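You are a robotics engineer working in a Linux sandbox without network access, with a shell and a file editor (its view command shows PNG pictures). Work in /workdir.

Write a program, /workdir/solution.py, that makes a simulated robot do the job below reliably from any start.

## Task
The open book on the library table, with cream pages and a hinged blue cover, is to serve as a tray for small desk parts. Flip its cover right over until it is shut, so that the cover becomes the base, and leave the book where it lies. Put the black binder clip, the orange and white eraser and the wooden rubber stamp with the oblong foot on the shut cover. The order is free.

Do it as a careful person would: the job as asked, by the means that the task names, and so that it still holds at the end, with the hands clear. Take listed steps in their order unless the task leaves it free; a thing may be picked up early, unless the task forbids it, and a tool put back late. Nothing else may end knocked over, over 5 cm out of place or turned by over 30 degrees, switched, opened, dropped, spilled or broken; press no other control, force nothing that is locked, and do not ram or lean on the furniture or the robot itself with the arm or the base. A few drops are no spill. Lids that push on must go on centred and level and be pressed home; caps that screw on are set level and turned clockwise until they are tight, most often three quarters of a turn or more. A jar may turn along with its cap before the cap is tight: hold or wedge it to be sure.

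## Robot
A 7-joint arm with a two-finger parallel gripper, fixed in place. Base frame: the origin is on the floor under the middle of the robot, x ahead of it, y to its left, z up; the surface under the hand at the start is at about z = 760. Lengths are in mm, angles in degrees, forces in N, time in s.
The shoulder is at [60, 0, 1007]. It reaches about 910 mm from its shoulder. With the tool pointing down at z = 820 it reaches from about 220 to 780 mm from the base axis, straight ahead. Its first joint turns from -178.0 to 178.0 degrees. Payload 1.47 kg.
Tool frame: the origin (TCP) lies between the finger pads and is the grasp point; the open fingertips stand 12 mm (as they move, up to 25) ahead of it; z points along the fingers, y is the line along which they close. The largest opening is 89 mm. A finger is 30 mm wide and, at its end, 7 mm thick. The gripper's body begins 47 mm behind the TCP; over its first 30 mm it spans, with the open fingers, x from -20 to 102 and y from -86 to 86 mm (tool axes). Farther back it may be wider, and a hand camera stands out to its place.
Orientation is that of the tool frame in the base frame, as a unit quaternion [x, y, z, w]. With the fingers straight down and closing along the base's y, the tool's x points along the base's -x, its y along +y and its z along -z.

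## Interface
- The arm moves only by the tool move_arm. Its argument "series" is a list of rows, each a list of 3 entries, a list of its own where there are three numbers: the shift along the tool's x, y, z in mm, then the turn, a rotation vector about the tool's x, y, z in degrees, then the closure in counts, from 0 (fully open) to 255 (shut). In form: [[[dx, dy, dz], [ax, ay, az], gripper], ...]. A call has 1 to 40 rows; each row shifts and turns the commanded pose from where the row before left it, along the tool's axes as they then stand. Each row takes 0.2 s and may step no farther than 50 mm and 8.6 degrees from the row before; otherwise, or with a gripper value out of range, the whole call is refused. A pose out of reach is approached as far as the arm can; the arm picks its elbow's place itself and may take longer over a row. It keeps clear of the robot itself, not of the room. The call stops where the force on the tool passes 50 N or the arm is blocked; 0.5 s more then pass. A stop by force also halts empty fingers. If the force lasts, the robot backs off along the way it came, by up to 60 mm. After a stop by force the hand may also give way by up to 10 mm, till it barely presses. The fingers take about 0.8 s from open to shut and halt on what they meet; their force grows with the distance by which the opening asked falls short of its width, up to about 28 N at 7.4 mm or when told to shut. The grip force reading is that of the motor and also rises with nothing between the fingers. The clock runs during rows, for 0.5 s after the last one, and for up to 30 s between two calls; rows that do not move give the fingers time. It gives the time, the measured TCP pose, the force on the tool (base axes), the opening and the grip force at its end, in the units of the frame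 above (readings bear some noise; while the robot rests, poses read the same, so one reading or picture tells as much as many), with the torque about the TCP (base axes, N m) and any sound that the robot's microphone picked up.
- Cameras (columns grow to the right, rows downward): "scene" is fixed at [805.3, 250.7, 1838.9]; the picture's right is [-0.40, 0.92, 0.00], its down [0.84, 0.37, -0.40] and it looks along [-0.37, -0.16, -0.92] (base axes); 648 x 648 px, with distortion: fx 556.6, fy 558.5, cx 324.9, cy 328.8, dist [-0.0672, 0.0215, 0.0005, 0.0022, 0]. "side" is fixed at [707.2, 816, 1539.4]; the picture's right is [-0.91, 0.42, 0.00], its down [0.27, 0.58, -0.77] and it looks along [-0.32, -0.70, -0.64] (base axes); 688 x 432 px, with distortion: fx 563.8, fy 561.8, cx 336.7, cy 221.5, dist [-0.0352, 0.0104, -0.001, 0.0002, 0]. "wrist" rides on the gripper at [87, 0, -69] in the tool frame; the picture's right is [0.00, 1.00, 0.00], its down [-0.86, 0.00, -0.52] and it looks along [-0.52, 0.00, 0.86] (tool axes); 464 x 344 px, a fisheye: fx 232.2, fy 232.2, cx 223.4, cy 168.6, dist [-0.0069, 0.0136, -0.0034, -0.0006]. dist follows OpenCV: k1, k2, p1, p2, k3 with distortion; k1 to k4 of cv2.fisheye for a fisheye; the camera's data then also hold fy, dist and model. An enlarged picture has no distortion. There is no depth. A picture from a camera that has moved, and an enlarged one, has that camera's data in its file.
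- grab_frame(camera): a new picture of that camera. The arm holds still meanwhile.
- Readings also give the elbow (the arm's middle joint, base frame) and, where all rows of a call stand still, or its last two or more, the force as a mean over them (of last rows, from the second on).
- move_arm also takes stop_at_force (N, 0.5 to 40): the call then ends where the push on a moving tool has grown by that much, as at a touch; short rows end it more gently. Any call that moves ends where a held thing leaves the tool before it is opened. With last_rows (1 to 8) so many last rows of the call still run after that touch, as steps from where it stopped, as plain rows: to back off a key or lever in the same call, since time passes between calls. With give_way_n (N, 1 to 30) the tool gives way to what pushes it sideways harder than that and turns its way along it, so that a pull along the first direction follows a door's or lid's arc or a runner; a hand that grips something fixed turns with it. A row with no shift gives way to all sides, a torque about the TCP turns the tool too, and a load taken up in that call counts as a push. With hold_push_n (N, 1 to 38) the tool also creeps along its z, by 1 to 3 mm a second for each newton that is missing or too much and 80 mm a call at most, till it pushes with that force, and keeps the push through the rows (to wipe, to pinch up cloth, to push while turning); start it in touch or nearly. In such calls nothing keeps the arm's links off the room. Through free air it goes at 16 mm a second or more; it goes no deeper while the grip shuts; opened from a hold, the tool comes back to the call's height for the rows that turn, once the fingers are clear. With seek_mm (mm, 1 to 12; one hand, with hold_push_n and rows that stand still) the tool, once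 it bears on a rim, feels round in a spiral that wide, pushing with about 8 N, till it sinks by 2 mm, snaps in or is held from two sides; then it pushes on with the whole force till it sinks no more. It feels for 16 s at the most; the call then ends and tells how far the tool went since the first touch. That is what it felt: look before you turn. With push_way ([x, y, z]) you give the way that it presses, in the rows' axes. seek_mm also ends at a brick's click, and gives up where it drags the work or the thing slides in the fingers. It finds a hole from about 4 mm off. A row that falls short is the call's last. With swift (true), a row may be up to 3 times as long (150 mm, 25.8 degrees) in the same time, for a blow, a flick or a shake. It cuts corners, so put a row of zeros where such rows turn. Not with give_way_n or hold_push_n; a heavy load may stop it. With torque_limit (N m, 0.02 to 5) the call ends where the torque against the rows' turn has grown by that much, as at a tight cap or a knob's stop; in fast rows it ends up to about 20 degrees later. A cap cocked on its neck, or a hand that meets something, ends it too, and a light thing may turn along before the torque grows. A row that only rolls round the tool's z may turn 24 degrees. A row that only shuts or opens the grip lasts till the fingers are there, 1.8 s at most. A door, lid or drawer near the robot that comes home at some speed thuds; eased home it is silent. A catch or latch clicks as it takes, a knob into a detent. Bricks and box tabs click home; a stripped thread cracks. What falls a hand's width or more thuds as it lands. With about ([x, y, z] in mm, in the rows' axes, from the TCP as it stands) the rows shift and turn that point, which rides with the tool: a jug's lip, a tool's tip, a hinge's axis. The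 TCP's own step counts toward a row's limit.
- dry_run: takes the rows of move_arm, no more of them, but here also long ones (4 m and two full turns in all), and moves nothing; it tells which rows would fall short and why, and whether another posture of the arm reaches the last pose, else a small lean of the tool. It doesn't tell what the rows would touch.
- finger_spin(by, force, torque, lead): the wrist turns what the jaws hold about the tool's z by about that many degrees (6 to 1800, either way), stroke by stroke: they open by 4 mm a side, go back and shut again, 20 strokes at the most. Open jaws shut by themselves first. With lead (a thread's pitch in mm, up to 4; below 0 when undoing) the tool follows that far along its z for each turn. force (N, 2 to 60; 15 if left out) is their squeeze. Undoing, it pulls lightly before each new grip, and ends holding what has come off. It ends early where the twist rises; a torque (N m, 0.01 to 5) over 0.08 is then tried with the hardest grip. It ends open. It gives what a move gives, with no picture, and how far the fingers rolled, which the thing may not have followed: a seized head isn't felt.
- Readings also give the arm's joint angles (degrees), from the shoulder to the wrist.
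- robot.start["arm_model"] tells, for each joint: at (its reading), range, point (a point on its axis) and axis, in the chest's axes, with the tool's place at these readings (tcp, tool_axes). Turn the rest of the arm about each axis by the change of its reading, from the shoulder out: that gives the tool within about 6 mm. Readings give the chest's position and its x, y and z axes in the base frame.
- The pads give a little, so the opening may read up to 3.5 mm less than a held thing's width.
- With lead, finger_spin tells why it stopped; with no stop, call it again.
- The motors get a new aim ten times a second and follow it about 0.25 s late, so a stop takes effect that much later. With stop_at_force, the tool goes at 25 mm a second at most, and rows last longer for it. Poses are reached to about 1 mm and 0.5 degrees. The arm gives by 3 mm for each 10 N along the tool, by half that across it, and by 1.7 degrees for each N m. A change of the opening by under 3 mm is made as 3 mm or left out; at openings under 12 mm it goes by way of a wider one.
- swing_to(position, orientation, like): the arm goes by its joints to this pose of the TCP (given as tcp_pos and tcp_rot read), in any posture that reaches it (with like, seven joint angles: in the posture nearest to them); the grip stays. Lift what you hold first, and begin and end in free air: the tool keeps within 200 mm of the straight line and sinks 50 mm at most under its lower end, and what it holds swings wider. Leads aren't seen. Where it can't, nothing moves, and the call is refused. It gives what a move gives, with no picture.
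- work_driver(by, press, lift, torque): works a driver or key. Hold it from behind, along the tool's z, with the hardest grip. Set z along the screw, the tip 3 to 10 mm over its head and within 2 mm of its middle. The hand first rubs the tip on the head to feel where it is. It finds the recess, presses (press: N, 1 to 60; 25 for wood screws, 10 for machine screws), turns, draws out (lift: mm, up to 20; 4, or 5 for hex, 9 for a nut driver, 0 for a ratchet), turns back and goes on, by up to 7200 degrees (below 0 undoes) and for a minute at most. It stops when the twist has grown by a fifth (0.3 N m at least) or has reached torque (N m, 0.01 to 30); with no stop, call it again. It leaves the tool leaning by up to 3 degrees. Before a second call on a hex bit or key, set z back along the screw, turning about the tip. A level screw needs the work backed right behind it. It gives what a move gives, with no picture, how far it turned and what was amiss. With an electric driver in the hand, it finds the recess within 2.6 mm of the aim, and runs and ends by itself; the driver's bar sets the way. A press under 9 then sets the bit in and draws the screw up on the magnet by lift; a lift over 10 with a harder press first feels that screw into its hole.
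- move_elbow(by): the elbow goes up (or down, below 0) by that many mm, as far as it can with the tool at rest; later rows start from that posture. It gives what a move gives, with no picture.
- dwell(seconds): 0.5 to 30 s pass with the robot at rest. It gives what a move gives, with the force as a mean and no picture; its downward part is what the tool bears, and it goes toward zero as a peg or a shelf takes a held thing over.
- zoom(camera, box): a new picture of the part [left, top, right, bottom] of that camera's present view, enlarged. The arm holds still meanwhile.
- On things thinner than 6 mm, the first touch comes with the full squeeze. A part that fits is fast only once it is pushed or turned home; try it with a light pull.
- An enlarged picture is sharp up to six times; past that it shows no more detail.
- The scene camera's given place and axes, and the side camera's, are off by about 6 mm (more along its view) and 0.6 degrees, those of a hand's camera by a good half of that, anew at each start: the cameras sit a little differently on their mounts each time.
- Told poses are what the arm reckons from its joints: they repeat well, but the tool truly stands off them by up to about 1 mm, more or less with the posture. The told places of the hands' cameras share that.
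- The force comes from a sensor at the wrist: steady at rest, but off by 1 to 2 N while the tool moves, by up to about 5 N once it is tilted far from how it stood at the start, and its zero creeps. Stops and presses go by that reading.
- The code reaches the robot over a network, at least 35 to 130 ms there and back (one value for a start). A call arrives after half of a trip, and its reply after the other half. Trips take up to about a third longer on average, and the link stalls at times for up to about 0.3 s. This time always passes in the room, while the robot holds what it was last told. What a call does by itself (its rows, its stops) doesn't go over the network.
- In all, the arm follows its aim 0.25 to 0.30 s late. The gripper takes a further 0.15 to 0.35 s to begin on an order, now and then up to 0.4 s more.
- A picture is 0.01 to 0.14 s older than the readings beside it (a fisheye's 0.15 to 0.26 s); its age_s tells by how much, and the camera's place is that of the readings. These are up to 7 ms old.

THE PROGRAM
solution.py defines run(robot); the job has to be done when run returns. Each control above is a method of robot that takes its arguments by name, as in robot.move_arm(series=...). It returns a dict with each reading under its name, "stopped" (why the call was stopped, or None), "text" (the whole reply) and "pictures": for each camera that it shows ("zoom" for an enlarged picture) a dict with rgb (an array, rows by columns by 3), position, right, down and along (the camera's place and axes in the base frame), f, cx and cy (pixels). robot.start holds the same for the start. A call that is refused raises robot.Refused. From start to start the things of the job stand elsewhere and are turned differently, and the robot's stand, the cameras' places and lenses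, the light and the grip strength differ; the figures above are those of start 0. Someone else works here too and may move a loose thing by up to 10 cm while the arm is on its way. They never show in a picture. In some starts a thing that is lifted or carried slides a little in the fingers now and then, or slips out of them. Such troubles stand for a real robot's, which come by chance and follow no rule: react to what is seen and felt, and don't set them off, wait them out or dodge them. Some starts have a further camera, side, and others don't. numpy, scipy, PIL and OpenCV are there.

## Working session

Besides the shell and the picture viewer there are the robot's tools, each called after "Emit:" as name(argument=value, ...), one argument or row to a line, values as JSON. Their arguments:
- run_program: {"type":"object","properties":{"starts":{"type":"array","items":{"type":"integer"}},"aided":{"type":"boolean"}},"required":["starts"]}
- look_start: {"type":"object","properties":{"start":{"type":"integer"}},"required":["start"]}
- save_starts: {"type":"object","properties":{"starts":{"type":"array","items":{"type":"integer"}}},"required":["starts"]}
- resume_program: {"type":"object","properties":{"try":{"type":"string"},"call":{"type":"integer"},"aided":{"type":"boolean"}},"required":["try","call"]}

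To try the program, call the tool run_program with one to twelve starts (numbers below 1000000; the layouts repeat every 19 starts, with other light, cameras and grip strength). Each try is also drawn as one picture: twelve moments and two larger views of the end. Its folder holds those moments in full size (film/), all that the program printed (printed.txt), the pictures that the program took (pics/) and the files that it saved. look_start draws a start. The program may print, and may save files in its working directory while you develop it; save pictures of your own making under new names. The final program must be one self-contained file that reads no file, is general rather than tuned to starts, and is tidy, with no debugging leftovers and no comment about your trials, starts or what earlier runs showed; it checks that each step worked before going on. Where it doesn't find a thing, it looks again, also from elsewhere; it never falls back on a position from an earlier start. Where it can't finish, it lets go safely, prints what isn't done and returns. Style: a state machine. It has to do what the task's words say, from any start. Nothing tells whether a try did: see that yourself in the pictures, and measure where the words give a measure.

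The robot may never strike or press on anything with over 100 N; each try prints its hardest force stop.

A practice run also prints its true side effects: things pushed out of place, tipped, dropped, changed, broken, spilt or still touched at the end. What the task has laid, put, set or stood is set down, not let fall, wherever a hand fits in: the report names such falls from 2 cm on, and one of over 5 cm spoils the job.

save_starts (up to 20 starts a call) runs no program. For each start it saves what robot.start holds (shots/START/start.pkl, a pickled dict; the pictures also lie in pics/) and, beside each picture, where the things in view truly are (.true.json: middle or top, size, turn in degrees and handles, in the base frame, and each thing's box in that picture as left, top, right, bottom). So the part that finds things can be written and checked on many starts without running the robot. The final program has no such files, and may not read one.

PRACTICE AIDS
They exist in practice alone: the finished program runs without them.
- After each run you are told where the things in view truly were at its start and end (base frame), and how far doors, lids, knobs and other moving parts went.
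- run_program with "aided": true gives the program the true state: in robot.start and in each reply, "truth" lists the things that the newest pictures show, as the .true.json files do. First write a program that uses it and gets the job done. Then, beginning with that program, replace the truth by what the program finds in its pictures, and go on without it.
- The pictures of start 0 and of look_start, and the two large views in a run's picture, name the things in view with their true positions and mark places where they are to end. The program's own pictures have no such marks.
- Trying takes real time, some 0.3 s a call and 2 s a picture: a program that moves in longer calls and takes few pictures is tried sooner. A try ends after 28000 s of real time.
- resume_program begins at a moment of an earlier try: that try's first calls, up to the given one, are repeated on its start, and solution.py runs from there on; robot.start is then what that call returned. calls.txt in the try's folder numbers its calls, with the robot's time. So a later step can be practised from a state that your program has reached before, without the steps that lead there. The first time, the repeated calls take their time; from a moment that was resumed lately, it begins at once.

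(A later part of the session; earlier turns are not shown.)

```bash
cd /workdir && ls -la . src dev runs && wc -l src/*.py dev/*.py
```

```text
.:
total 48
drwxr-xr-x  8 agent agent 4096 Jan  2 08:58 .
drwxr-xr-x 22 root  root  4096 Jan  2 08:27 ..
drwxr-xr-x  2 agent agent 4096 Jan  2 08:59 dev
drwxr-xr-x  2 agent agent 4096 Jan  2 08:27 pics
drwxr-xr-x 23 agent agent 4096 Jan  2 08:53 runs
drwxr-xr-x 21 agent agent 4096 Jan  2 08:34 shots
-rw-r--r--  1 agent agent 8216 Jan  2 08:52 solution.py
drwxr-xr-x  2 agent agent 4096 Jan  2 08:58 src
drwxr-xr-x  3 agent agent 4096 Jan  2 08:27 start0

dev:
total 10196
drwxr-xr-x 2 agent agent    4096 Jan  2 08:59 .
drwxr-xr-x 8 agent agent    4096 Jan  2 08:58 ..
-rw-r--r-- 1 agent agent    2456 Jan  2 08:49 aid.py
-rw-r--r-- 1 agent agent    2777 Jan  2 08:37 core.py
-rw-r--r-- 1 agent agent    1356 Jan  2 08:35 e1.py
-rw-r--r-- 1 agent agent    1617 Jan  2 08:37 e2.py
-rw-r--r-- 1 agent agent    1181 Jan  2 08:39 e3.py
-rw-r--r-- 1 agent agent    6018 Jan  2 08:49 e4.py
-rw-r--r-- 1 agent agent     645 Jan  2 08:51 e5.py
-rw-r--r-- 1 agent agent    1703 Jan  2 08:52 e6.py
-rw-r--r-- 1 agent agent  769801 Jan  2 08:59 m.png
-rw-r--r-- 1 agent agent 3406592 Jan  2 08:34 m0.png
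-rw-r--r-- 1 agent agent 3790127 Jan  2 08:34 m1.png
-rw-r--r-- 1 agent agent    4057 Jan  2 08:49 m1.py
-rw-r--r-- 1 agent agent 2393936 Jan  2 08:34 m2.png
-rw-r--r-- 1 agent agent     613 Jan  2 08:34 mont.py
-rw-r--r-- 1 agent agent     872 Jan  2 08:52 ortho.py
-rw-r--r-- 1 agent agent    3139 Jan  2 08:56 stats.py
-rw-r--r-- 1 agent agent     632 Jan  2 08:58 t1.py
-rw-r--r-- 1 agent agent    1578 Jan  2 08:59 t2.py
-rw-r--r-- 1 agent agent    1385 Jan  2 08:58 tlib.py

runs:
total 92
drwxr-xr-x 23 agent agent 4096 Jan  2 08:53 .
drwxr-xr-x  8 agent agent 4096 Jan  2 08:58 ..
drwxr-xr-x  4 agent agent 4096 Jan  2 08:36 002_start0
drwxr-xr-x  4 agent agent 4096 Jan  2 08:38 003_start0
drwxr-xr-x  4 agent agent 4096 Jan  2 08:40 004_start0
drwxr-xr-x  4 agent agent 4096 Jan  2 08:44 005_start5
drwxr-xr-x  4 agent agent 4096 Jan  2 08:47 006_start1
drwxr-xr-x  4 agent agent 4096 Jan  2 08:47 006_start2
drwxr-xr-x  4 agent agent 4096 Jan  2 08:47 006_start3
drwxr-xr-x  4 agent agent 4096 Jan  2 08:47 006_start4
drwxr-xr-x  4 agent agent 4096 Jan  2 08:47 006_start6
drwxr-xr-x  4 agent agent 4096 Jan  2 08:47 006_start7
drwxr-xr-x  4 agent agent 4096 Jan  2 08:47 006_start8
drwxr-xr-x  4 agent agent 4096 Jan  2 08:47 006_start9
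drwxr-xr-x  4 agent agent 4096 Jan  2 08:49 007_start13
drwxr-xr-x  4 agent agent 4096 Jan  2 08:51 008_start13
drwxr-xr-x  4 agent agent 4096 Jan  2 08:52 009_start0
drwxr-xr-x  4 agent agent 4096 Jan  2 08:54 010_start21
drwxr-xr-x  4 agent agent 4096 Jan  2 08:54 010_start22
drwxr-xr-x  4 agent agent 4096 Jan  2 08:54 010_start23
drwxr-xr-x  4 agent agent 4096 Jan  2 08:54 010_start25
drwxr-xr-x  4 agent agent 4096 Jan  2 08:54 010_start29
drwxr-xr-x  4 agent agent 4096 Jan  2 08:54 010_start32

src:
total 40
drwxr-xr-x 2 agent agent  4096 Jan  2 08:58 .
drwxr-xr-x 8 agent agent  4096 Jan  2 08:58 ..
-rw-r--r-- 1 agent agent  2654 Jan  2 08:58 a_head.py
-rw-r--r-- 1 agent agent  3435 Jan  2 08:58 b_parts.py
-rw-r--r-- 1 agent agent 16478 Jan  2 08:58 c_see.py
-rw-r--r-- 1 agent agent  1049 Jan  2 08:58 d_hand.py
   92 src/a_head.py
   79 src/b_parts.py
  332 src/c_see.py
   20 src/d_hand.py
   40 dev/aid.py
   61 dev/core.py
   21 dev/e1.py
   27 dev/e2.py
   19 dev/e3.py
  100 dev/e4.py
   12 dev/e5.py
   24 dev/e6.py
   86 dev/m1.py
   11 dev/mont.py
   17 dev/ortho.py
   51 dev/stats.py
    8 dev/t1.py
   27 dev/t2.py
   25 dev/tlib.py
 1052 total
```

```bash
cd /workdir && cat src/a_head.py src/b_parts.py
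```

```text
"""Shut the cover of the open book, then set the eraser, the binder clip and the rubber stamp on it.

The cover is caged by its fore-edge between the fingers and carried over its hinge. The parts are
found by fitting their shapes to the colours in the pictures, gripped under the hand's camera and
lowered onto the cover until they touch. Job, at the end of this file, is the state machine.
Lengths are in mm, angles in degrees, forces in N.
"""
from dataclasses import dataclass
from itertools import product

import cv2
import numpy as np
from scipy.optimize import least_squares
from scipy.spatial.transform import Rotation

UP = np.array([0.0, 0.0, 1.0])
TABLE_Z = 760.0
SHOULDER = np.array([60.0, 0.0, 1007.0])
CAMERA_IN_TOOL = np.array([87.0, 0.0, -69.0])
WIDE_OPEN = 89.0
COVER_WIDTH, COVER_LENGTH, BOOK_THICKNESS = 135.0, 200.0, 26.0


# ---------------------------------------------------------------- geometry

def unit(v):
    return np.asarray(v, float) / np.linalg.norm(v)


def turn(axis, degrees):
    return Rotation.from_rotvec(unit(axis) * degrees, degrees=True).as_matrix()


def frame(z, x):
    """Axes (as columns) with this z, and with x as near to the given one as it can be."""
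    z = unit(z)
    y = unit(np.cross(z, x))
    return np.column_stack([np.cross(y, z), y, z])


def angle_between(a, b):
    return np.degrees(np.arccos(np.clip(unit(a) @ unit(b), -1, 1)))


def shortest_turn(a, b):
    """The smallest rotation that takes direction a to direction b."""
    axis = np.cross(a, b)
    if np.linalg.norm(axis) < 1e-6:
        axis = [1.0, 0.0, 0.0]
    return turn(axis, angle_between(a, b))


def ramp(x, zero, one):
    return np.clip((x - zero) / (one - zero), 0, 1)


def corners(xs, ys, zs):
    return np.array(list(product(xs, ys, zs)), float)


def turned_profile(*radius_height):
    """Points on a body of revolution about z."""
    angles = np.radians(np.arange(0, 360, 20))
    return np.array([(r * np.cos(a), r * np.sin(a), z) for r, z in radius_height for a in angles])


@dataclass
class Pose:
    """A place and its axes (as columns), in the base frame."""
    pos: np.ndarray
    rot: np.ndarray

    @property
    def z(self):
        return self.rot[:, 2]

    def apply(self, points):
        return np.asarray(points, float) @ self.rot.T + self.pos

    def local(self, points):
        return (np.asarray(points, float) - self.pos) @ self.rot

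    def shifted(self, by):
        return Pose(self.pos + by, self.rot)

    def inverse(self):
        return Pose(-self.pos @ self.rot, self.rot.T)

    def __matmul__(self, other):
        return Pose(self.apply(other.pos), self.rot @ other.rot)


# ---------------------------------------------------------------- the parts

@dataclass
class Grip:
    """Where the pads meet a part (in the part's frame), the line they close along, and its width."""
    point: tuple
    axis: tuple
    width: float
    cost: float = 0.0


@dataclass
class Part:
    """A part in its own frame: it stands the right way up on z = 0, with its long side along x."""
    name: str
    pieces: list        # (colour, corner points) of each convex piece
    lines: list         # thin wires or print: (points along it, the way it faces or None)
    rests: dict         # name -> (the part's direction that points up, the next rest toward "upright")
    grips: list
    slot: float         # its place along the cover, from the middle toward the lower end

    @property
    def points(self):
        return np.vstack([p for _, p in self.pieces] + [p for p, _ in self.lines])

    @property
    def middle(self):
        points = self.points
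        return (points.min(0) + points.max(0)) / 2

    def resting(self, rest, surface, x, y, yaw):
        """Its pose when it rests on the surface with its middle over (x, y) of that surface."""
        rot = turn(UP, yaw) @ shortest_turn(self.rests[rest][0], UP)
        middle = rot @ self.middle
        height = -(self.points @ rot[2]).min()
        return surface @ Pose(np.array([x - middle[0], y - middle[1], height]), rot)


def clip_section(*x_height):
    return np.array([(x, y, z) for x, z in x_height for y in (-16, 16)], float)


CLIP_WIRE = np.array([(-3, 12, 6), (1, 5.5, 6), (22, 6.5, 2), (26, 3, 1),
                      (26, -3, 1), (22, -6.5, 2), (1, -5.5, 6), (-3, -12, 6)], float)
ERASER = Part(
    "eraser",
    pieces=[("orange", corners((-30, 9), (-11, 11), (0, 12))),
            ("white", corners((9, 31), (-10.5, 10.5), (0.5, 11.5)))],
    lines=[],
    rests={"upright": ((0, 0, 1), None),
           "left side": ((0, 1, 0), "upright"), "right side": ((0, -1, 0), "upright"),
           "sleeve end": ((1, 0, 0), "upright"), "bare end": ((-1, 0, 0), "upright")},
    grips=[Grip((0, 0, 6), (0, 1, 0), 22), Grip((0, 0, 6), (1, 0, 0), 62, cost=14)],
    slot=-52.0)
CLIP = Part(
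    "binder clip",
    pieces=[("black", clip_section((-26.5, 0), (-24.5, 16), (-3.5, 7), (-3.5, 4)))],
    lines=[(CLIP_WIRE, None)],
    rests={"upright": ((0, 0, 1), None),
           "back": ((0.993, 0, -0.122), "upright"), "upside down": ((0.242, 0, -0.970), "back"),
           "left end": ((0, 1, 0), "back"), "right end": ((0, -1, 0), "back")},
    grips=[Grip((-15, 0, 7), (0, 1, 0), 32), Grip((-18, 0, 7), (0.122, 0, 0.993), 16, cost=20)],
    slot=52.0)
STAMP = Part(
    "rubber stamp",
    pieces=[("wood", np.vstack([corners((-31, 31), (-13, 13), (4, 15.5)),
                                corners((-29, 29), (-15, 15), (4, 15.5)),
                                corners((-29, 29), (-13, 13), (3, 17))])),
            ("wood", turned_profile((8.7, 17), (7.3, 33))),
            ("wood", turned_profile((7.3, 33), (13, 50), (15.7, 58), (15.5, 65), (13, 70.5), (0, 78))),
            ("red", corners((-29, 29), (-13, 13), (0, 3)))],
    lines=[],
    rests={"upright": ((0, 0, 1), None),
           "long side": ((0, 1, 0.02), "upright"), "short side": ((0.954, 0, -0.3), "upright")},
    grips=[Grip((0, 0, 61), tuple(turn(UP, a)[:, 1]), 31, cost=abs(a) / 15) for a in range(-75, 91, 15)],
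    slot=0.0)
PARTS = (ERASER, CLIP, STAMP)
```

```bash
cd /workdir && cat src/c_see.py src/d_hand.py
```

```text
# ---------------------------------------------------------------- seeing

def colour_features(rgb):
    """Redness, yellowness and brightness of each pixel, as logarithms."""
    log = np.log(cv2.GaussianBlur(rgb.astype(np.float32), (0, 0), 0.8) + 6)
    return np.dstack([log[..., 0] - log[..., 1], log[..., 1] - log[..., 2], log[..., 1]])


def table_colour(rgb):
    """The colour features of the wooden top, the reddest large area; None if too little of it shows."""
    pixels = colour_features(rgb)[::3, ::3].reshape(-1, 3)
    pixels = pixels[pixels[:, 2] > 3.7]
    if len(pixels) < 500:
        return None
    colour = np.median(pixels[pixels[:, 0] >= np.percentile(pixels[:, 0], 80)], axis=0)
    for _ in range(4):
        alike = (np.abs(pixels - colour) < (0.09, 0.15, 0.6)).all(1)
        if alike.mean() < 0.08:
            return None
        colour = np.median(pixels[alike], axis=0)
    return colour if colour[0] > 0.25 and colour[1] > 0.25 else None


def colour_map(features, colour):
    """How well each pixel (0 to 1) shows the colour; the features are relative to the table's."""
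    red, yellow, bright = features[..., 0], features[..., 1], features[..., 2]
    tint = yellow - red
    if colour == "table":
        tests = [ramp(red, -0.2, -0.1), ramp(red, 0.2, 0.1), ramp(tint, -0.25, -0.15), ramp(yellow, 0.3, 0.2)]
    elif colour == "orange":
        tests = [ramp(red, -0.05, 0.05), ramp(yellow + red + 0.3 * np.minimum(bright, 0.2), 0.2, 0.4)]
    elif colour == "white":
        tests = [ramp(red, -0.2, -0.35), ramp(red, -0.72, -0.62), ramp(yellow, -0.2, -0.38), ramp(bright, -0.2, 0.2)]
    elif colour == "black":
        tests = [ramp(bright, 0.0, -0.3), ramp(yellow, -0.05, -0.25), ramp(red, -0.7, -0.58),
                 ramp(red + 0.25 * bright, -0.2, -0.36)]
    elif colour == "wood":
        tests = [ramp(tint, 0.02, 0.1), ramp(red, -0.02, -0.1), ramp(red, -0.4, -0.32),
                 ramp(yellow, 0.4, 0.2), ramp(yellow, -0.28, -0.18)]
    elif colour == "red":
        tests = [ramp(red, 0.0, 0.15), ramp(tint, -0.15, -0.35)]
    elif colour == "cream":
        tests = [ramp(red, -0.2, -0.3), ramp(bright, 0.35, 0.6), ramp(yellow, 0.1, -0.05), ramp(tint, -0.08, 0.0)]
    elif colour == "brown":
        tests = [ramp(red, -0.14, -0.22), ramp(red, -0.46, -0.38), ramp(bright, 0.6, 0.4),
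                 ramp(bright, -0.7, -0.4), ramp(tint, -0.06, 0.0)]
    elif colour == "cover":
        tests = [ramp(red, -0.45, -0.7), ramp(tint, -0.17, -0.07), ramp(yellow, -0.4, -0.6)]
    else:
        tests = [ramp(red, -0.45, -0.6), ramp(tint, -0.1, -0.2)]
    return np.minimum.reduce(tests).astype(np.float32)


class View:
    """A picture with its camera. Pixels that show the robot's own hand count as unseen."""

    def __init__(self, picture, table, hand=()):
        self.picture, self.table = picture, table
        self.eye = np.array(picture["position"], float)
        self.features = (colour_features(picture["rgb"]) - table).astype(np.float32)
        self.seen = np.ones(self.features.shape[:2], np.float32)
        for piece in hand:
            cv2.fillConvexPoly(self.seen, cv2.convexHull(self.project(piece).astype(np.int32)), 0)
        if picture.get("model") == "fisheye":
            self.seen[cv2.erode(picture["rgb"].max(2), np.ones((5, 5))) < 3] = 0

    def project(self, points):
        """Pixels (column, row) of points in the base frame."""
        pic = self.picture
        c = (np.asarray(points, float) - self.eye) @ np.array([pic["right"], pic["down"], pic["along"]]).T
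        k = pic.get("dist")
        if pic.get("model") == "fisheye":
            r = np.hypot(c[..., 0], c[..., 1]) + 1e-9
            t = np.arctan2(r, c[..., 2])
            gain = t * (1 + k[0] * t**2 + k[1] * t**4 + k[2] * t**6 + k[3] * t**8) / r
            x, y = c[..., 0] * gain, c[..., 1] * gain
        else:
            depth = np.maximum(c[..., 2], 5.0)
            x, y = c[..., 0] / depth, c[..., 1] / depth
            if k is not None:
                r2 = np.minimum(x * x + y * y, 2.0)
                gain = 1 + k[0] * r2 + k[1] * r2**2 + k[4] * r2**3
                x, y = (x * gain + 2 * k[2] * x * y + k[3] * (r2 + 2 * x * x),
                        y * gain + k[2] * (r2 + 2 * y * y) + 2 * k[3] * x * y)
        return np.stack([pic["cx"] + pic["f"] * x, pic["cy"] + pic.get("fy", pic["f"]) * y], -1)

    def box_around(self, points):
        """The part of the picture that holds the points, or None if they lie outside it."""
        pixels = self.project(points)
        size = self.seen.shape[::-1]
        low, high = np.clip(pixels.min(0), 0, size), np.clip(pixels.max(0), 0, size)
        return [int(v) for v in (*low, *high)] if (high - low).min() > 20 else None

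    def sample(self, points):
        """Colour features at a grid of points, and whether each is seen."""
        pixels = self.project(points).astype(np.float32)
        return (cv2.remap(self.features, pixels, None, cv2.INTER_LINEAR),
                cv2.remap(self.seen, pixels, None, cv2.INTER_NEAREST))


class Sheet:
    """What a view shows on a square of a plane, redrawn at so many mm a pixel."""

    def __init__(self, view, plane, radius, scale):
        self.view, self.plane, self.scale, self.half = view, plane, scale, int(radius / scale)
        steps = np.arange(-self.half, self.half + 1) * scale
        x, y = np.meshgrid(steps, steps)
        self.points = plane.apply(np.dstack([x, y, np.zeros_like(x)]))
        self.features, self.seen = view.sample(self.points)
        self.eye = plane.local(view.eye)

    def colour(self, name):
        return colour_map(self.features, name) * self.seen

    def pixels(self, points):
        """Where the camera's rays through these points cross the sheet."""
        rays = self.plane.local(points) - self.eye
        return (self.eye[:2] - rays[:, :2] * (self.eye[2] / rays[:, 2:])) / self.scale + self.half


def fill(image, pixels, value):
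    cv2.fillConvexPoly(image, cv2.convexHull(np.rint(pixels * 8).astype(np.int32)), value, shift=3)


def meet(eye, point, surface, height=0.0):
    """Where the ray from the eye through the point passes at this height over the surface."""
    a, b = surface.local(eye), surface.local(point)
    return surface.apply(a + (b - a) * (a[2] - height) / (a[2] - b[2]))


def level(point):
    return Pose(np.asarray(point, float), np.eye(3))


# A cover's frame has its origin in the middle of the face that is up, x from the hinge to the
# fore-edge and z up. The patterns list (colour, x range, y range, weight) in that frame.
HALF_W, HALF_L = COVER_WIDTH / 2, COVER_LENGTH / 2
OPEN_PATTERN = [("cream", (-HALF_W, HALF_W), (-HALF_L, HALF_L), 0.6),
                ("cream", (-3 * HALF_W, -HALF_W), (-HALF_L, -15), 0.3),
                ("brown", (-3 * HALF_W, -HALF_W), (15, HALF_L), 0.1),
                ("cream", (-3 * HALF_W, -HALF_W), (15, HALF_L), -0.3),
                ("cream", (HALF_W + 5, HALF_W + 25), (-HALF_L, HALF_L), -0.15),
                ("cream", (-3 * HALF_W, HALF_W), (-HALF_L - 25, -HALF_L - 5), -0.15),
                ("cream", (-HALF_W, HALF_W), (HALF_L + 5, HALF_L + 25), -0.15)]
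SHUT_PATTERN = [("cover", (-HALF_W, HALF_W), (-HALF_L, HALF_L), 1.6),
                ("cover", (-HALF_W - 15, HALF_W + 15), (-HALF_L - 15, HALF_L + 15), -0.86)]


def match_cover(view, pattern, planes, radius):
    """The best place and turn of the pattern on any of the planes, as (score, pose)."""
    scale, half = 5.0, 50
    best = (-1.0, None)
    for plane in planes:
        sheet = Sheet(view, plane, radius + half * scale, scale)
        maps = {colour: sheet.colour(colour) for colour, *_ in pattern}
        for yaw in range(0, 360, 8):
            rot = turn(UP, yaw)
            kernels = {colour: np.zeros((2 * half + 1,) * 2, np.float32) for colour in maps}
            for colour, xs, ys, weight in pattern:
                area = np.zeros_like(kernels[colour])
                fill(area, (corners(xs, ys, [0]) @ rot.T)[:, :2] / scale + half, 1)
                kernels[colour] += area * weight / area.sum()
            score = sum(cv2.matchTemplate(maps[c], kernels[c], cv2.TM_CCORR) for c in maps)
            _, top, _, (col, row) = cv2.minMaxLoc(score)
            if top > best[0]:
                best = (top, Pose(sheet.points[row + half, col + half], plane.rot @ rot))
    return best


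def fit_cover(view, colour, guess):
    """Fit the cover's outline to the edges of the colour; returns (share of edge found, pose)."""
    t = np.linspace(-0.9, 0.9, 25)
    one, zero = np.ones_like(t), np.zeros_like(t)
    outline = np.vstack([np.column_stack(side) for s in (-1, 1) for side in
                         ((s * HALF_W * one, t * HALF_L, zero), (t * HALF_W, s * HALF_L * one, zero))])
    outward = np.vstack([np.column_stack(side) for s in (-1, 1) for side in
                         ((s * one, zero, zero), (zero, s * one, zero))])

    def changed(pose, change):
        return pose @ Pose(change[:3], Rotation.from_rotvec(change[3:] / 100).as_matrix())

    def misses(change, pose, edge, which):
        pose = changed(pose, change)
        eye, rays = pose.local(view.eye), (edge - view.eye) @ pose.rot
        on_cover = eye - rays * (eye[2] / rays[:, 2:])
        return np.r_[((on_cover - outline[which]) * outward[which]).sum(1), 0.01 * change]

    pose = guess
    for reach in (25, 15, 8, 4, 3):
        steps = np.arange(-reach - 3, reach + 3, 0.25)
        points = pose.apply(outline[:, None] + steps[None, :, None] * outward[:, None])
        features, seen = view.sample(points)
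        inside = colour_map(features, colour)
        drop = cv2.filter2D(inside, -1, np.array([[1] * 6 + [0] + [-1] * 6], np.float32) / 6)
        drop *= cv2.erode(seen, np.ones((1, 15))) * (np.abs(steps) <= reach)
        at = (drop * (1 - 0.3 * np.abs(steps) / reach)).argmax(1)
        which = np.flatnonzero(drop[np.arange(len(at)), at] > 0.4)
        if len(which) < 20:
            return 0.0, guess
        edge = points[which, at[which]]
        result = least_squares(misses, np.zeros(6), loss="cauchy", f_scale=reach / 8, args=(pose, edge, which))
        pose = changed(pose, result.x)
    return (np.abs(result.fun[:-6]) < 1.2).sum() / len(outline), pose


@dataclass
class Sighting:
    """A part's fitted pose. Gain (mm2) compares fits in one view; quality (0 to 1) judges a fit."""
    part: Part
    rest: str
    surface: Pose
    pose: Pose
    gain: float
    quality: float

    @property
    def middle(self):
        return self.pose.apply(self.part.middle)


class Silhouette:
    """Compares a part's outline, in any pose, with the colours that a view shows round a point."""

    def __init__(self, view, part, point, radius, scale):
        self.part = part
        sight = point - view.eye
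        self.sheet = Sheet(view, Pose(point, frame(sight, np.cross(sight, [0.6, 0.8, 0.1]))), radius, scale)
        self.colours = sorted({colour for colour, _ in part.pieces})
        self.maps = [self.sheet.colour(colour) for colour in self.colours]
        self.votes = [2 * m - 0.8 * self.sheet.seen for m in self.maps]
        bright = np.ascontiguousarray(self.sheet.features[..., 2])
        disc = cv2.getStructuringElement(cv2.MORPH_ELLIPSE, (2 * int(2 / scale) + 3,) * 2)
        thin = cv2.morphologyEx(bright, cv2.MORPH_CLOSE, disc) - cv2.morphologyEx(bright, cv2.MORPH_OPEN, disc)
        self.votes.append(((2 * ramp(thin, 0.1, 0.4) - 0.6) * self.sheet.seen).astype(np.float32))

    def draw(self, pose):
        """An image that holds, for each pixel, the number of the vote map that it takes (from 1)."""
        image = np.zeros(self.sheet.seen.shape, np.uint8)
        eye = pose.local(self.sheet.view.eye)
        for points, facing in self.part.lines:
            if facing is None or (eye - points[0]) @ facing > 0:
                pixels = np.rint(self.sheet.pixels(pose.apply(points)) * 8).astype(np.int32)
                cv2.polylines(image, [pixels], False, len(self.votes), max(1, int(1.6 / self.sheet.scale)), shift=3)
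        for colour, points in sorted(self.part.pieces, key=lambda p: -np.linalg.norm(p[1].mean(0) - eye)):
            fill(image, self.sheet.pixels(pose.apply(points)), self.colours.index(colour) + 1)
        return image

    def gain(self, pose):
        image = self.draw(pose)
        return float(sum(v[image == k + 1].sum() for k, v in enumerate(self.votes))) * self.sheet.scale**2

    def best_shift(self, pose):
        """The gain at the best shift of the outline within the sheet, and where the middle then shows."""
        image = self.draw(pose)
        x, y, w, h = cv2.boundingRect(image)
        image = image[y:y + h, x:x + w]
        gains = sum(cv2.matchTemplate(v, (image == k + 1).astype(np.float32), cv2.TM_CCORR)
                    for k, v in enumerate(self.votes) if (image == k + 1).any())
        _, top, _, (col, row) = cv2.minMaxLoc(gains)
        middle = self.sheet.pixels(pose.apply([self.part.middle]))[0] + (col - x, row - y)
        return top, self.sheet.plane.apply(np.r_[(middle - self.sheet.half) * self.sheet.scale, 0])

    def quality(self, pose):
        """Overlap of the outline with its colours, less what spills round it; unseen pixels count half."""
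        image = self.draw(pose)
        body = (image > 0) & (image <= len(self.maps))
        size = 2 * int(10 / self.sheet.scale) + 1
        around = (cv2.dilate(image, np.ones((size, size))) > 0) & (image == 0)
        hit = sum(m[image == k + 1].sum() for k, m in enumerate(self.maps))
        spill = self.maps[self.colours.index(self.part.pieces[0][0])][around].sum()
        return float(hit / ((0.5 + 0.5 * self.sheet.seen[body]).sum() + spill + 1))


def climb(score, start, steps, rounds):
    """Pattern search for the highest score."""
    best, top = np.array(start, float), score(start)
    for change in np.array(steps) / 2.0 ** np.arange(rounds)[:, None]:
        for _ in range(8):
            before = top
            for move in np.vstack([np.diag(change), -np.diag(change)]):
                value = score(best + move)
                if value > top:
                    best, top = best + move, value
            if top == before:
                break
    return best, top


def fit_part(view, part, surface, near, rests, radius=75.0, scale=0.5):
    """Sightings of the part near a point on the surface, one for each way of resting, the best first."""
    coarse = Silhouette(view, part, near, radius, max(scale, 1.25))
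    x, y, _ = surface.local(near)
    guesses = []
    for rest in rests:
        shifts = []
        for yaw in range(0, 360, 15):
            pose = part.resting(rest, surface, x, y, yaw)
            gain, shown = coarse.best_shift(pose)
            middle = meet(view.eye, shown, surface, surface.local(pose.apply(part.middle))[2])
            shifts.append((gain, yaw, middle))
        shifts.sort(key=lambda s: -s[0])
        other_way = next(s for s in shifts if abs((s[1] - shifts[0][1] + 180) % 360 - 180) > 50)
        guesses += [(rest, *shifts[0][1:]), (rest, *other_way[1:])]
    fine = Silhouette(view, part, near, radius, scale)
    found = {}
    for rest, yaw, middle in guesses:
        state, gain = climb(lambda s: fine.gain(part.resting(rest, surface, *s)),
                            [*surface.local(middle)[:2], yaw], (2.0, 2.0, 6.0), 3)
        if rest not in found or gain > found[rest].gain:
            pose = part.resting(rest, surface, *state)
            found[rest] = Sighting(part, rest, surface, pose, gain, fine.quality(pose))
    return sorted(found.values(), key=lambda s: -s.gain)


def spot_part(view, part, surface, rests, centre, radius, count=4):
    """Likely sightings of the part within the radius of a point, the best first."""
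    plane = Pose(meet(centre + surface.z, centre, surface, 10.0), surface.rot)
    sheet = Sheet(view, plane, radius, 2.5)
    colour = sheet.colour(part.pieces[0][0])
    blobs = cv2.GaussianBlur(colour, (0, 0), 3.5) - 1.5 * cv2.GaussianBlur(colour, (0, 0), 14)
    blobs[np.linalg.norm((sheet.points - SHOULDER)[..., :2], axis=2) > 900] = 0
    found = []
    for _ in range(count):
        _, top, _, (col, row) = cv2.minMaxLoc(blobs)
        if top < 0.08:
            break
        cv2.circle(blobs, (col, row), 18, 0, -1)
        fits = fit_part(view, part, surface, sheet.points[row, col], rests, scale=1.25)
        found.append(fits[0])
    return sorted(found, key=lambda s: -s.quality)


# ---------------------------------------------------------------- the hand

def fingertip(opening):
    """How far the fingertips stand ahead of the TCP; the fingers swing on links 55 mm long."""
    return np.sqrt(55.0**2 - (opening / 2 - 9) ** 2) - 30


def hand_pieces(opening):
    """Convex pieces of the hand in the tool's frame: fingers, knuckles and body."""
    tip, inner = fingertip(opening), opening / 2
    pieces = [np.vstack([corners((-20, 30), (-52, 52), [-47]), corners((-38, 38), (-52, 52), [-150])])]
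    for s in (-1, 1):
        pieces.append(np.vstack([corners((-15, 15), (s * inner, s * (inner + 7)), [tip]),
                                 corners((-15, 15), (s * inner, s * (inner + 14)), (tip - 11, tip - 45))]))
        pieces.append(np.vstack([corners((-14, 14), (s * inner, s * (inner + 17)), [tip - 38]),
                                 corners((-12, 12), [s * (54 + 0.37 * opening)], [-42 - 0.3 * opening]),
                                 corners((-12, 12), (s * inner / 2, s * 52), [-60])]))
    return pieces
```

```bash
cd /workdir && cat dev/m1.py dev/aid.py dev/e4.py
```

```text
import numpy as np, cv2, pickle, time
from scipy.spatial.transform import Rotation as Rot
UP=np.array([0,0,1.]); SHOULDER=np.array([60,0,1007.]); TABLE=760.
def unit(v):
    v=np.asarray(v,float); return v/np.linalg.norm(v)
def turn(axis,deg): return Rot.from_rotvec(unit(axis)*np.radians(deg)).as_matrix()
def frame(z,x):
    z=unit(z); y=unit(np.cross(z,x)); return np.column_stack([np.cross(y,z),y,z])
def outward(p): return unit((p-SHOULDER)*[1,1,0])
def roll_of(p,R):
    F=frame(R[:,2],outward(p-247*R[:,2])); return np.degrees(np.arctan2(R[:,0]@F[:,1],R[:,0]@F[:,0]))
def rolled(p,z,roll): return turn(z,roll)@frame(z,outward(p-247*unit(z)))
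def stretch(p,R):
    w=p-247*R[:,2]-SHOULDER; a=w@R[:,2]
    return np.hypot(a,np.linalg.norm(w-a*R[:,2])-76)
def tip(opening):
    y=opening/2-9; return np.sqrt(55**2-y*y)-30
def counts(opening): return int(np.clip(round(255*(1-opening/89)),0,255))
def hand_points(w):
    t=tip(w); P=[]
    for s in(-1,1):
        for x in(-15,0,15):
            P+=[(x,s*(w/2+d),t-z) for d,z in((0,0),(7,0),(14,11),(14,25),(16,45))]
        for x in(-12,12): P+=[(x,s*(54+.37*w),-42-.3*w),(x,s*(36+.43*w),-32-.25*w)]
        P+=[(x,s*y,z) for x,z in((-20,-47),(30,-47),(-30,-100),(34,-100),(-38,-150),(38,-150)) for y in(0,26,52)]
        P+=[(-55,s*20,-84),(-55,s*20,-120),(76,s*13,-80),(98,s*13,-66),(110,s*13,-88)]
    return np.array(P,float)
def box_gap(P,c,R,half):
    q=np.abs((P-c)@R)-half
    return np.linalg.norm(np.maximum(q,0),axis=-1)+np.minimum(q.max(-1),0)
class Arm:
    def __init__(s,robot):
        s.r=robot; s.last=robot.start; s.grip=0
    @property
    def pos(s): return np.array(s.last['tcp_pos'],float)
    @property
    def rot(s): return Rot.from_quat(s.last['tcp_rot']).as_matrix()
    def rows(s,poses,step=40,ang=7.0):
        p,R=s.pos,s.rot; out=[]
        for q,Q in poses:
            p0,z0,r0,r1=p,R[:,2],roll_of(p,R),roll_of(q,Q)
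            n=max(1,int(np.ceil(np.linalg.norm(q-p)/step)))
            while True:
                ts=np.arange(n+1)/n; ps=[p0+t*(q-p0) for t in ts]
                Rs=[rolled(x,z0+t*(Q[:,2]-z0),r0+t*(r1-r0)) for x,t in zip(ps,ts)]
                rv=[Rot.from_matrix(A.T@B).as_rotvec(degrees=True) for A,B in zip(Rs,Rs[1:])]
                m=np.linalg.norm(rv,axis=1).max()
                if m<=ang: break
                n=max(n+1,int(n*m/ang))
            out+=[[(A.T@(b-a)).tolist(),w.tolist(),s.grip] for A,a,b,w in zip(Rs,ps,ps[1:],rv)]
            p,R=q,Q
        return out
    def follow(s,poses,step=40,ang=7.0,**k):
        rows=s.rows(poses,step,ang)
        for i in range(0,len(rows),40):
            s.last=s.r.move_arm(series=rows[i:i+40],**k)
            if s.last['stopped']: break
        return s.last
    def go(s,p,R=None,**k):
        return s.follow([(np.asarray(p,float),s.rot if R is None else R)],**k)
    def jaw(s,w):
        s.grip=counts(w); s.last=s.r.move_arm(series=[[[0,0,0],[0,0,0],s.grip]]); return s.last
def project(pic,P):
    P=np.atleast_2d(P)-pic['position']
    c=P@np.array([pic['right'],pic['down'],pic['along']]).T
    f=pic['f']; fy=pic.get('fy',f); m=pic.get('model'); k=pic.get('dist')
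    if m=='fisheye':
        r=np.hypot(c[:,0],c[:,1])+1e-9; t=np.arctan2(r,c[:,2]); t2=t*t
        d=t*(1+t2*(k[0]+t2*(k[1]+t2*(k[2]+t2*k[3]))))/r
        x,y=c[:,0]*d,c[:,1]*d
    else:
        x,y=c[:,0]/c[:,2],c[:,1]/c[:,2]
        if k is not None:
            r2=x*x+y*y; g=1+r2*(k[0]+r2*(k[1]+r2*k[4]))
            x,y=x*g+2*k[2]*x*y+k[3]*(r2+2*x*x), y*g+k[2]*(r2+2*y*y)+2*k[3]*x*y
    return np.column_stack([pic['cx']+f*x,pic['cy']+fy*y])
def box(pic,P,r):
    c=project(pic,P)[0]; h=r*pic['f']/np.linalg.norm(np.asarray(P)-pic['position'])
    H,W=pic['rgb'].shape[:2]
    return [int(max(0,c[0]-h)),int(max(0,c[1]-h)),int(min(W,c[0]+h)),int(min(H,c[1]+h))]
def truth(rep):
    t=rep['truth']
    return {x['name']:x for x in (t['things'] if isinstance(t,dict) else t)}
def unwind(a):
    q=a.last['joint angles'][6]; n=int(abs(q)//20)+1
    a.last=a.r.move_arm(series=[[[0,0,0],[0,0,-q/n],a.grip]]*n)
LOG=[];LINES=[]
def show(tag,r,name=None):
    T=truth(r); c=T.get(name,{})
    LINES.append(' '.join(map(str,(tag,r['time_s'],r['tcp_pos'],'F',r['ft_force'],r['opening'],r['gripper_force'],'q7',r['joint angles'][6],c.get('centre'),c.get('yaw'),c.get('tilt'),r['stopped'],[l for l in r['text'].split('\n') if 'heard' in l or 'short' in l]))))
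def view_pose(target,dist,lean=12):
    o=outward(target); z=turn(np.cross(o,UP),lean)@-UP; R=frame(z,o)
    ray=R@np.array([-np.sin(np.radians(17)),0,np.cos(np.radians(17))])
    return target-ray*dist-R@[87,0,-69],R
def snap(robot,a,tag,target=None,rad=60,cam='wrist'):
    r=robot.grab_frame(camera=cam); w=r['pictures'][cam]; LOG.append((tag,w,r['truth'],a.last['opening'],a.pos,a.rot))
    if target is not None:
        z=robot.zoom(camera=cam,box=box(w,target,rad)); LOG.append((tag+' zoom',z['pictures']['zoom'],z['truth'],a.last['opening'],a.pos,a.rot))
    return truth(r)
def book_of(T):
    c=T['book cover']; P=np.array(c['pivot']); v=-unit(c['axis']); d=np.array(c['handles'][0])-P; d=unit(d-v*(d@v))
    u=turn(v,c['now'])@d; return P,u,v,np.cross(u,v)
def grasps(name,t):
    c=np.array(t['centre'],float); ax=turn(UP,t['yaw'])
    if name=='eraser': return [(c,ax[:,1],22,0),(c,ax[:,0],62,12)]
    if name=='binder clip': return [(c-14*ax[:,1],ax[:,0],32,0)]
    return [(np.array(t['handles'][0]),turn(UP,k)@ax[:,0],30,0) for k in range(0,180,15)]
def plan(name,t,obst):
    best=None
    for c,y0,w,cost0 in grasps(name,t):
        H=hand_points(min(89,w+28))
        for s in(1,-1):
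            for pitch in range(-45,46,5):
                for lean in((0,) if name=='rubber stamp' else(0,-5,5,-10,10)):
                    y=s*y0; R=turn(y,pitch)@frame(-UP,np.cross(y,-UP)); R=turn(R[:,0],lean)@R
                    if name=='rubber stamp': p=c+R[:,2]*(20-tip(w))
                    else:
                        h=1.5+15*abs(R[2,0])+(w/2+7)*abs(R[2,1])
                        p=np.array([c[0],c[1],TABLE+h])-R[:,2]*tip(w)
                    hov=p-R[:,2]*90
                    if max(stretch(p,R),stretch(hov,R))>636 or abs(roll_of(p,R))>140: continue
                    P=np.vstack([H@R.T+p-R[:,2]*k for k in(0,30,60,90)])
                    gap=min(box_gap(P,*o).min() for o in obst)
                    cost=cost0+abs(pitch)*.5+abs(lean)*1.5+abs(roll_of(p,R))*.05+max(0,20-gap)*3
                    if best is None or cost<best[0]: best=(cost,p,R,w,gap,pitch,lean)
    return best
LOG=[];LINES=[]
def show(tag,r,name=None):
    T=truth(r); c=T.get(name,{})
    LINES.append(' '.join(map(str,(tag,r['time_s'],r['tcp_pos'],'F',r['ft_force'],r['opening'],r['gripper_force'],'q7',r['joint angles'][6],c.get('centre'),c.get('yaw'),c.get('tilt'),r['stopped'],[l for l in r['text'].split('\n') if 'heard' in l or 'short' in l]))))
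def view_pose(target,dist,lean=12):
    o=outward(target); z=turn(np.cross(o,UP),lean)@-UP; R=frame(z,o)
    ray=R@np.array([-np.sin(np.radians(17)),0,np.cos(np.radians(17))])
    return target-ray*dist-R@[87,0,-69],R
def snap(robot,a,tag,target=None,rad=60,cam='wrist'):
    r=robot.grab_frame(camera=cam); w=r['pictures'][cam]; LOG.append((tag,w,r['truth'],a.last['opening'],a.pos,a.rot))
    if target is not None:
        z=robot.zoom(camera=cam,box=box(w,target,rad)); LOG.append((tag+' zoom',z['pictures']['zoom'],z['truth'],a.last['opening'],a.pos,a.rot))
    return truth(r)
def book_of(T):
    c=T['book cover']; P=np.array(c['pivot']); v=-unit(c['axis']); d=np.array(c['handles'][0])-P; d=unit(d-v*(d@v))
    u=turn(v,c['now'])@d; return P,u,v,np.cross(u,v)
def grasps(name,t):
    c=np.array(t['centre'],float); ax=turn(UP,t['yaw'])
    if name=='eraser': return [(c,ax[:,1],22,0),(c,ax[:,0],62,12)]
    if name=='binder clip': return [(c-14*ax[:,1],ax[:,0],32,0)]
    return [(np.array(t['handles'][0]),turn(UP,k)@ax[:,0],30,0) for k in range(0,180,15)]
def plan(name,t,obst):
    best=None
    for c,y0,w,cost0 in grasps(name,t):
        H=hand_points(min(89,w+28))
        for s in(1,-1):
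            for pitch in range(-45,46,5):
                for lean in((0,) if name=='rubber stamp' else(0,-5,5,-10,10)):
                    y=s*y0; R=turn(y,pitch)@frame(-UP,np.cross(y,-UP)); R=turn(R[:,0],lean)@R
                    if name=='rubber stamp': p=c+R[:,2]*(20-tip(w))
                    else:
                        h=1.5+15*abs(R[2,0])+(w/2+7)*abs(R[2,1])
                        p=np.array([c[0],c[1],TABLE+h])-R[:,2]*tip(w)
                    hov=p-R[:,2]*90
                    if max(stretch(p,R),stretch(hov,R))>636 or abs(roll_of(p,R))>140: continue
                    P=np.vstack([H@R.T+p-R[:,2]*k for k in(0,30,60,90)])
                    gap=min(box_gap(P,*o).min() for o in obst)
                    cost=cost0+abs(pitch)*.5+abs(lean)*1.5+abs(roll_of(p,R))*.05+max(0,20-gap)*3
                    if best is None or cost<best[0]: best=(cost,p,R,w,gap,pitch,lean)
    return best
def run(robot):
    try: job(robot)
    finally: pickle.dump(LOG,open('log.pkl','wb')); open('lines.txt','w').write('\n'.join(LINES))
def job(robot):
    a=Arm(robot); T=truth(robot.start)
    P,u,v,n=book_of(T)
    p,R=view_pose(P,340)
    unwind(a); print(a.last['joint angles'],roll_of(a.pos,a.rot)); a.go(p,R); print(a.last['joint angles'])
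    T.update(snap(robot,a,'open',P,200)); P,u,v,n=book_of(T)
    def pose(phi,w,depth=18):
        th=np.interp(phi,[8,185],[-62,55]); s=np.clip((phi-90)/25,-1,1)
        z=np.sin(np.radians(th))*u-np.cos(np.radians(th))*n
        side=np.cos(np.radians(th))*u+np.sin(np.radians(th))*n
        E=P+135*(np.cos(np.radians(phi))*u+np.sin(np.radians(phi))*n)
        return E+side*s*w/2-z*(tip(w)-depth),frame(z,v)
    p,R=pose(192,36); a.jaw(36)
    show('pre',a.follow([(p+130*UP-60*u,R),(p-50*u,R)]))
    T.update(snap(robot,a,'edge',P-135*u,130))
    show('in',a.go(p,R,step=10))
    snap(robot,a,'in',P-135*u,60)
    show('flip',a.follow([pose(q,36) for q in range(188,11,-4)],step=15))
    show('out',a.go(a.pos+35*u-6*n,step=4))
    show('up',a.go(a.pos+100*UP)); a.jaw(89)
    done=[]
    for name,slot in(('eraser',-50),('binder clip',52),('rubber stamp',0)):
      for attempt in range(2):
        a.follow([view_pose(P+67*u,300)])
        T.update(snap(robot,a,'shut',P+67*u,150)); P,u,v,n=book_of(T); B=np.column_stack([u,v,n]); C=P+67*u
        T.update(snap(robot,a,'scene',cam='scene'))
        for look in range(3):
            obst=[(C-60*n,B,np.array([80,100,62]))]+[(np.array(T[k]['centre']),turn(UP,T[k]['yaw']),np.array(T[k]['size'])/2) for k in('eraser','binder clip','rubber stamp') if k!=name]
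            c0=np.array(T[name]['centre'])
            if look==0:
                q,Q=view_pose(c0,330,lean=25)
                show('far',a.go(q,Q),name); T.update(snap(robot,a,'far '+name,c0,130)); continue
            cost,p,R,w,gap,pitch,lean=plan(name,T[name],obst); LINES.append(name); (lambda *k:LINES.append(str(k)))(name,'plan',round(cost),w,round(gap),pitch,lean,round(roll_of(p,R)),round(stretch(p,R)))
            hov=p-R[:,2]*90
            show('hov',a.follow([(hov+UP*60-outward(p)*30,R),(hov,R)]),name)
            T.update(snap(robot,a,'hover '+name,c0,60))
            if np.linalg.norm(T[name]['centre']-c0)<3: break
        a.jaw(w+28)
        show('down',a.go(p,R,step=20),name); snap(robot,a,'down '+name,c0,55)
        show('shut',a.jaw(0),name); snap(robot,a,'grip '+name,c0,55)
        foot=R.T@(np.array([c0[0],c0[1],TABLE])-a.pos); up=R.T@UP; long=R.T@turn(UP,T[name]['yaw'])[:,1 if name=='binder clip' else 0]
        opts=[]
        for s in(1,-1):
            Q=frame(n,s*u)@frame(up,long).T; q=C+1.5*n+slot*v-Q@foot; opts.append((abs(roll_of(q,Q)),s,q,Q))
        _,_,q,Q=min(opts)
        r=a.follow([(hov,R),((hov+q)/2*[1,1,0]+UP*(q[2]+70),R),(q+70*n,Q)],step=30); show('carry',r,name)
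        snap(robot,a,'held '+name,a.pos+a.rot@foot,60); show('held',robot.dwell(seconds=.5),name)
        if not r['stopped']:
            r=a.go(q+12*n,Q,step=15); show('near',r,name)
        if r['stopped'] or r['opening']<5:
            print(r['text'][:200]); a.jaw(89); T.update(snap(robot,a,'lost',cam='scene')); continue
        show('touch',a.go(q-12*n,Q,step=1.5,stop_at_force=2),name); LINES.append(f'  depth {(a.pos-q)@n:.1f}')
        show('open',a.jaw(w+16),name)
        show('away',a.go(a.pos-Q[:,2]*80,step=20),name); a.jaw(89)
        break
    a.follow([view_pose(P+67*u,300)]); snap(robot,a,'end',P+67*u,150)
    show('end',robot.dwell(seconds=5),'rubber stamp')
```

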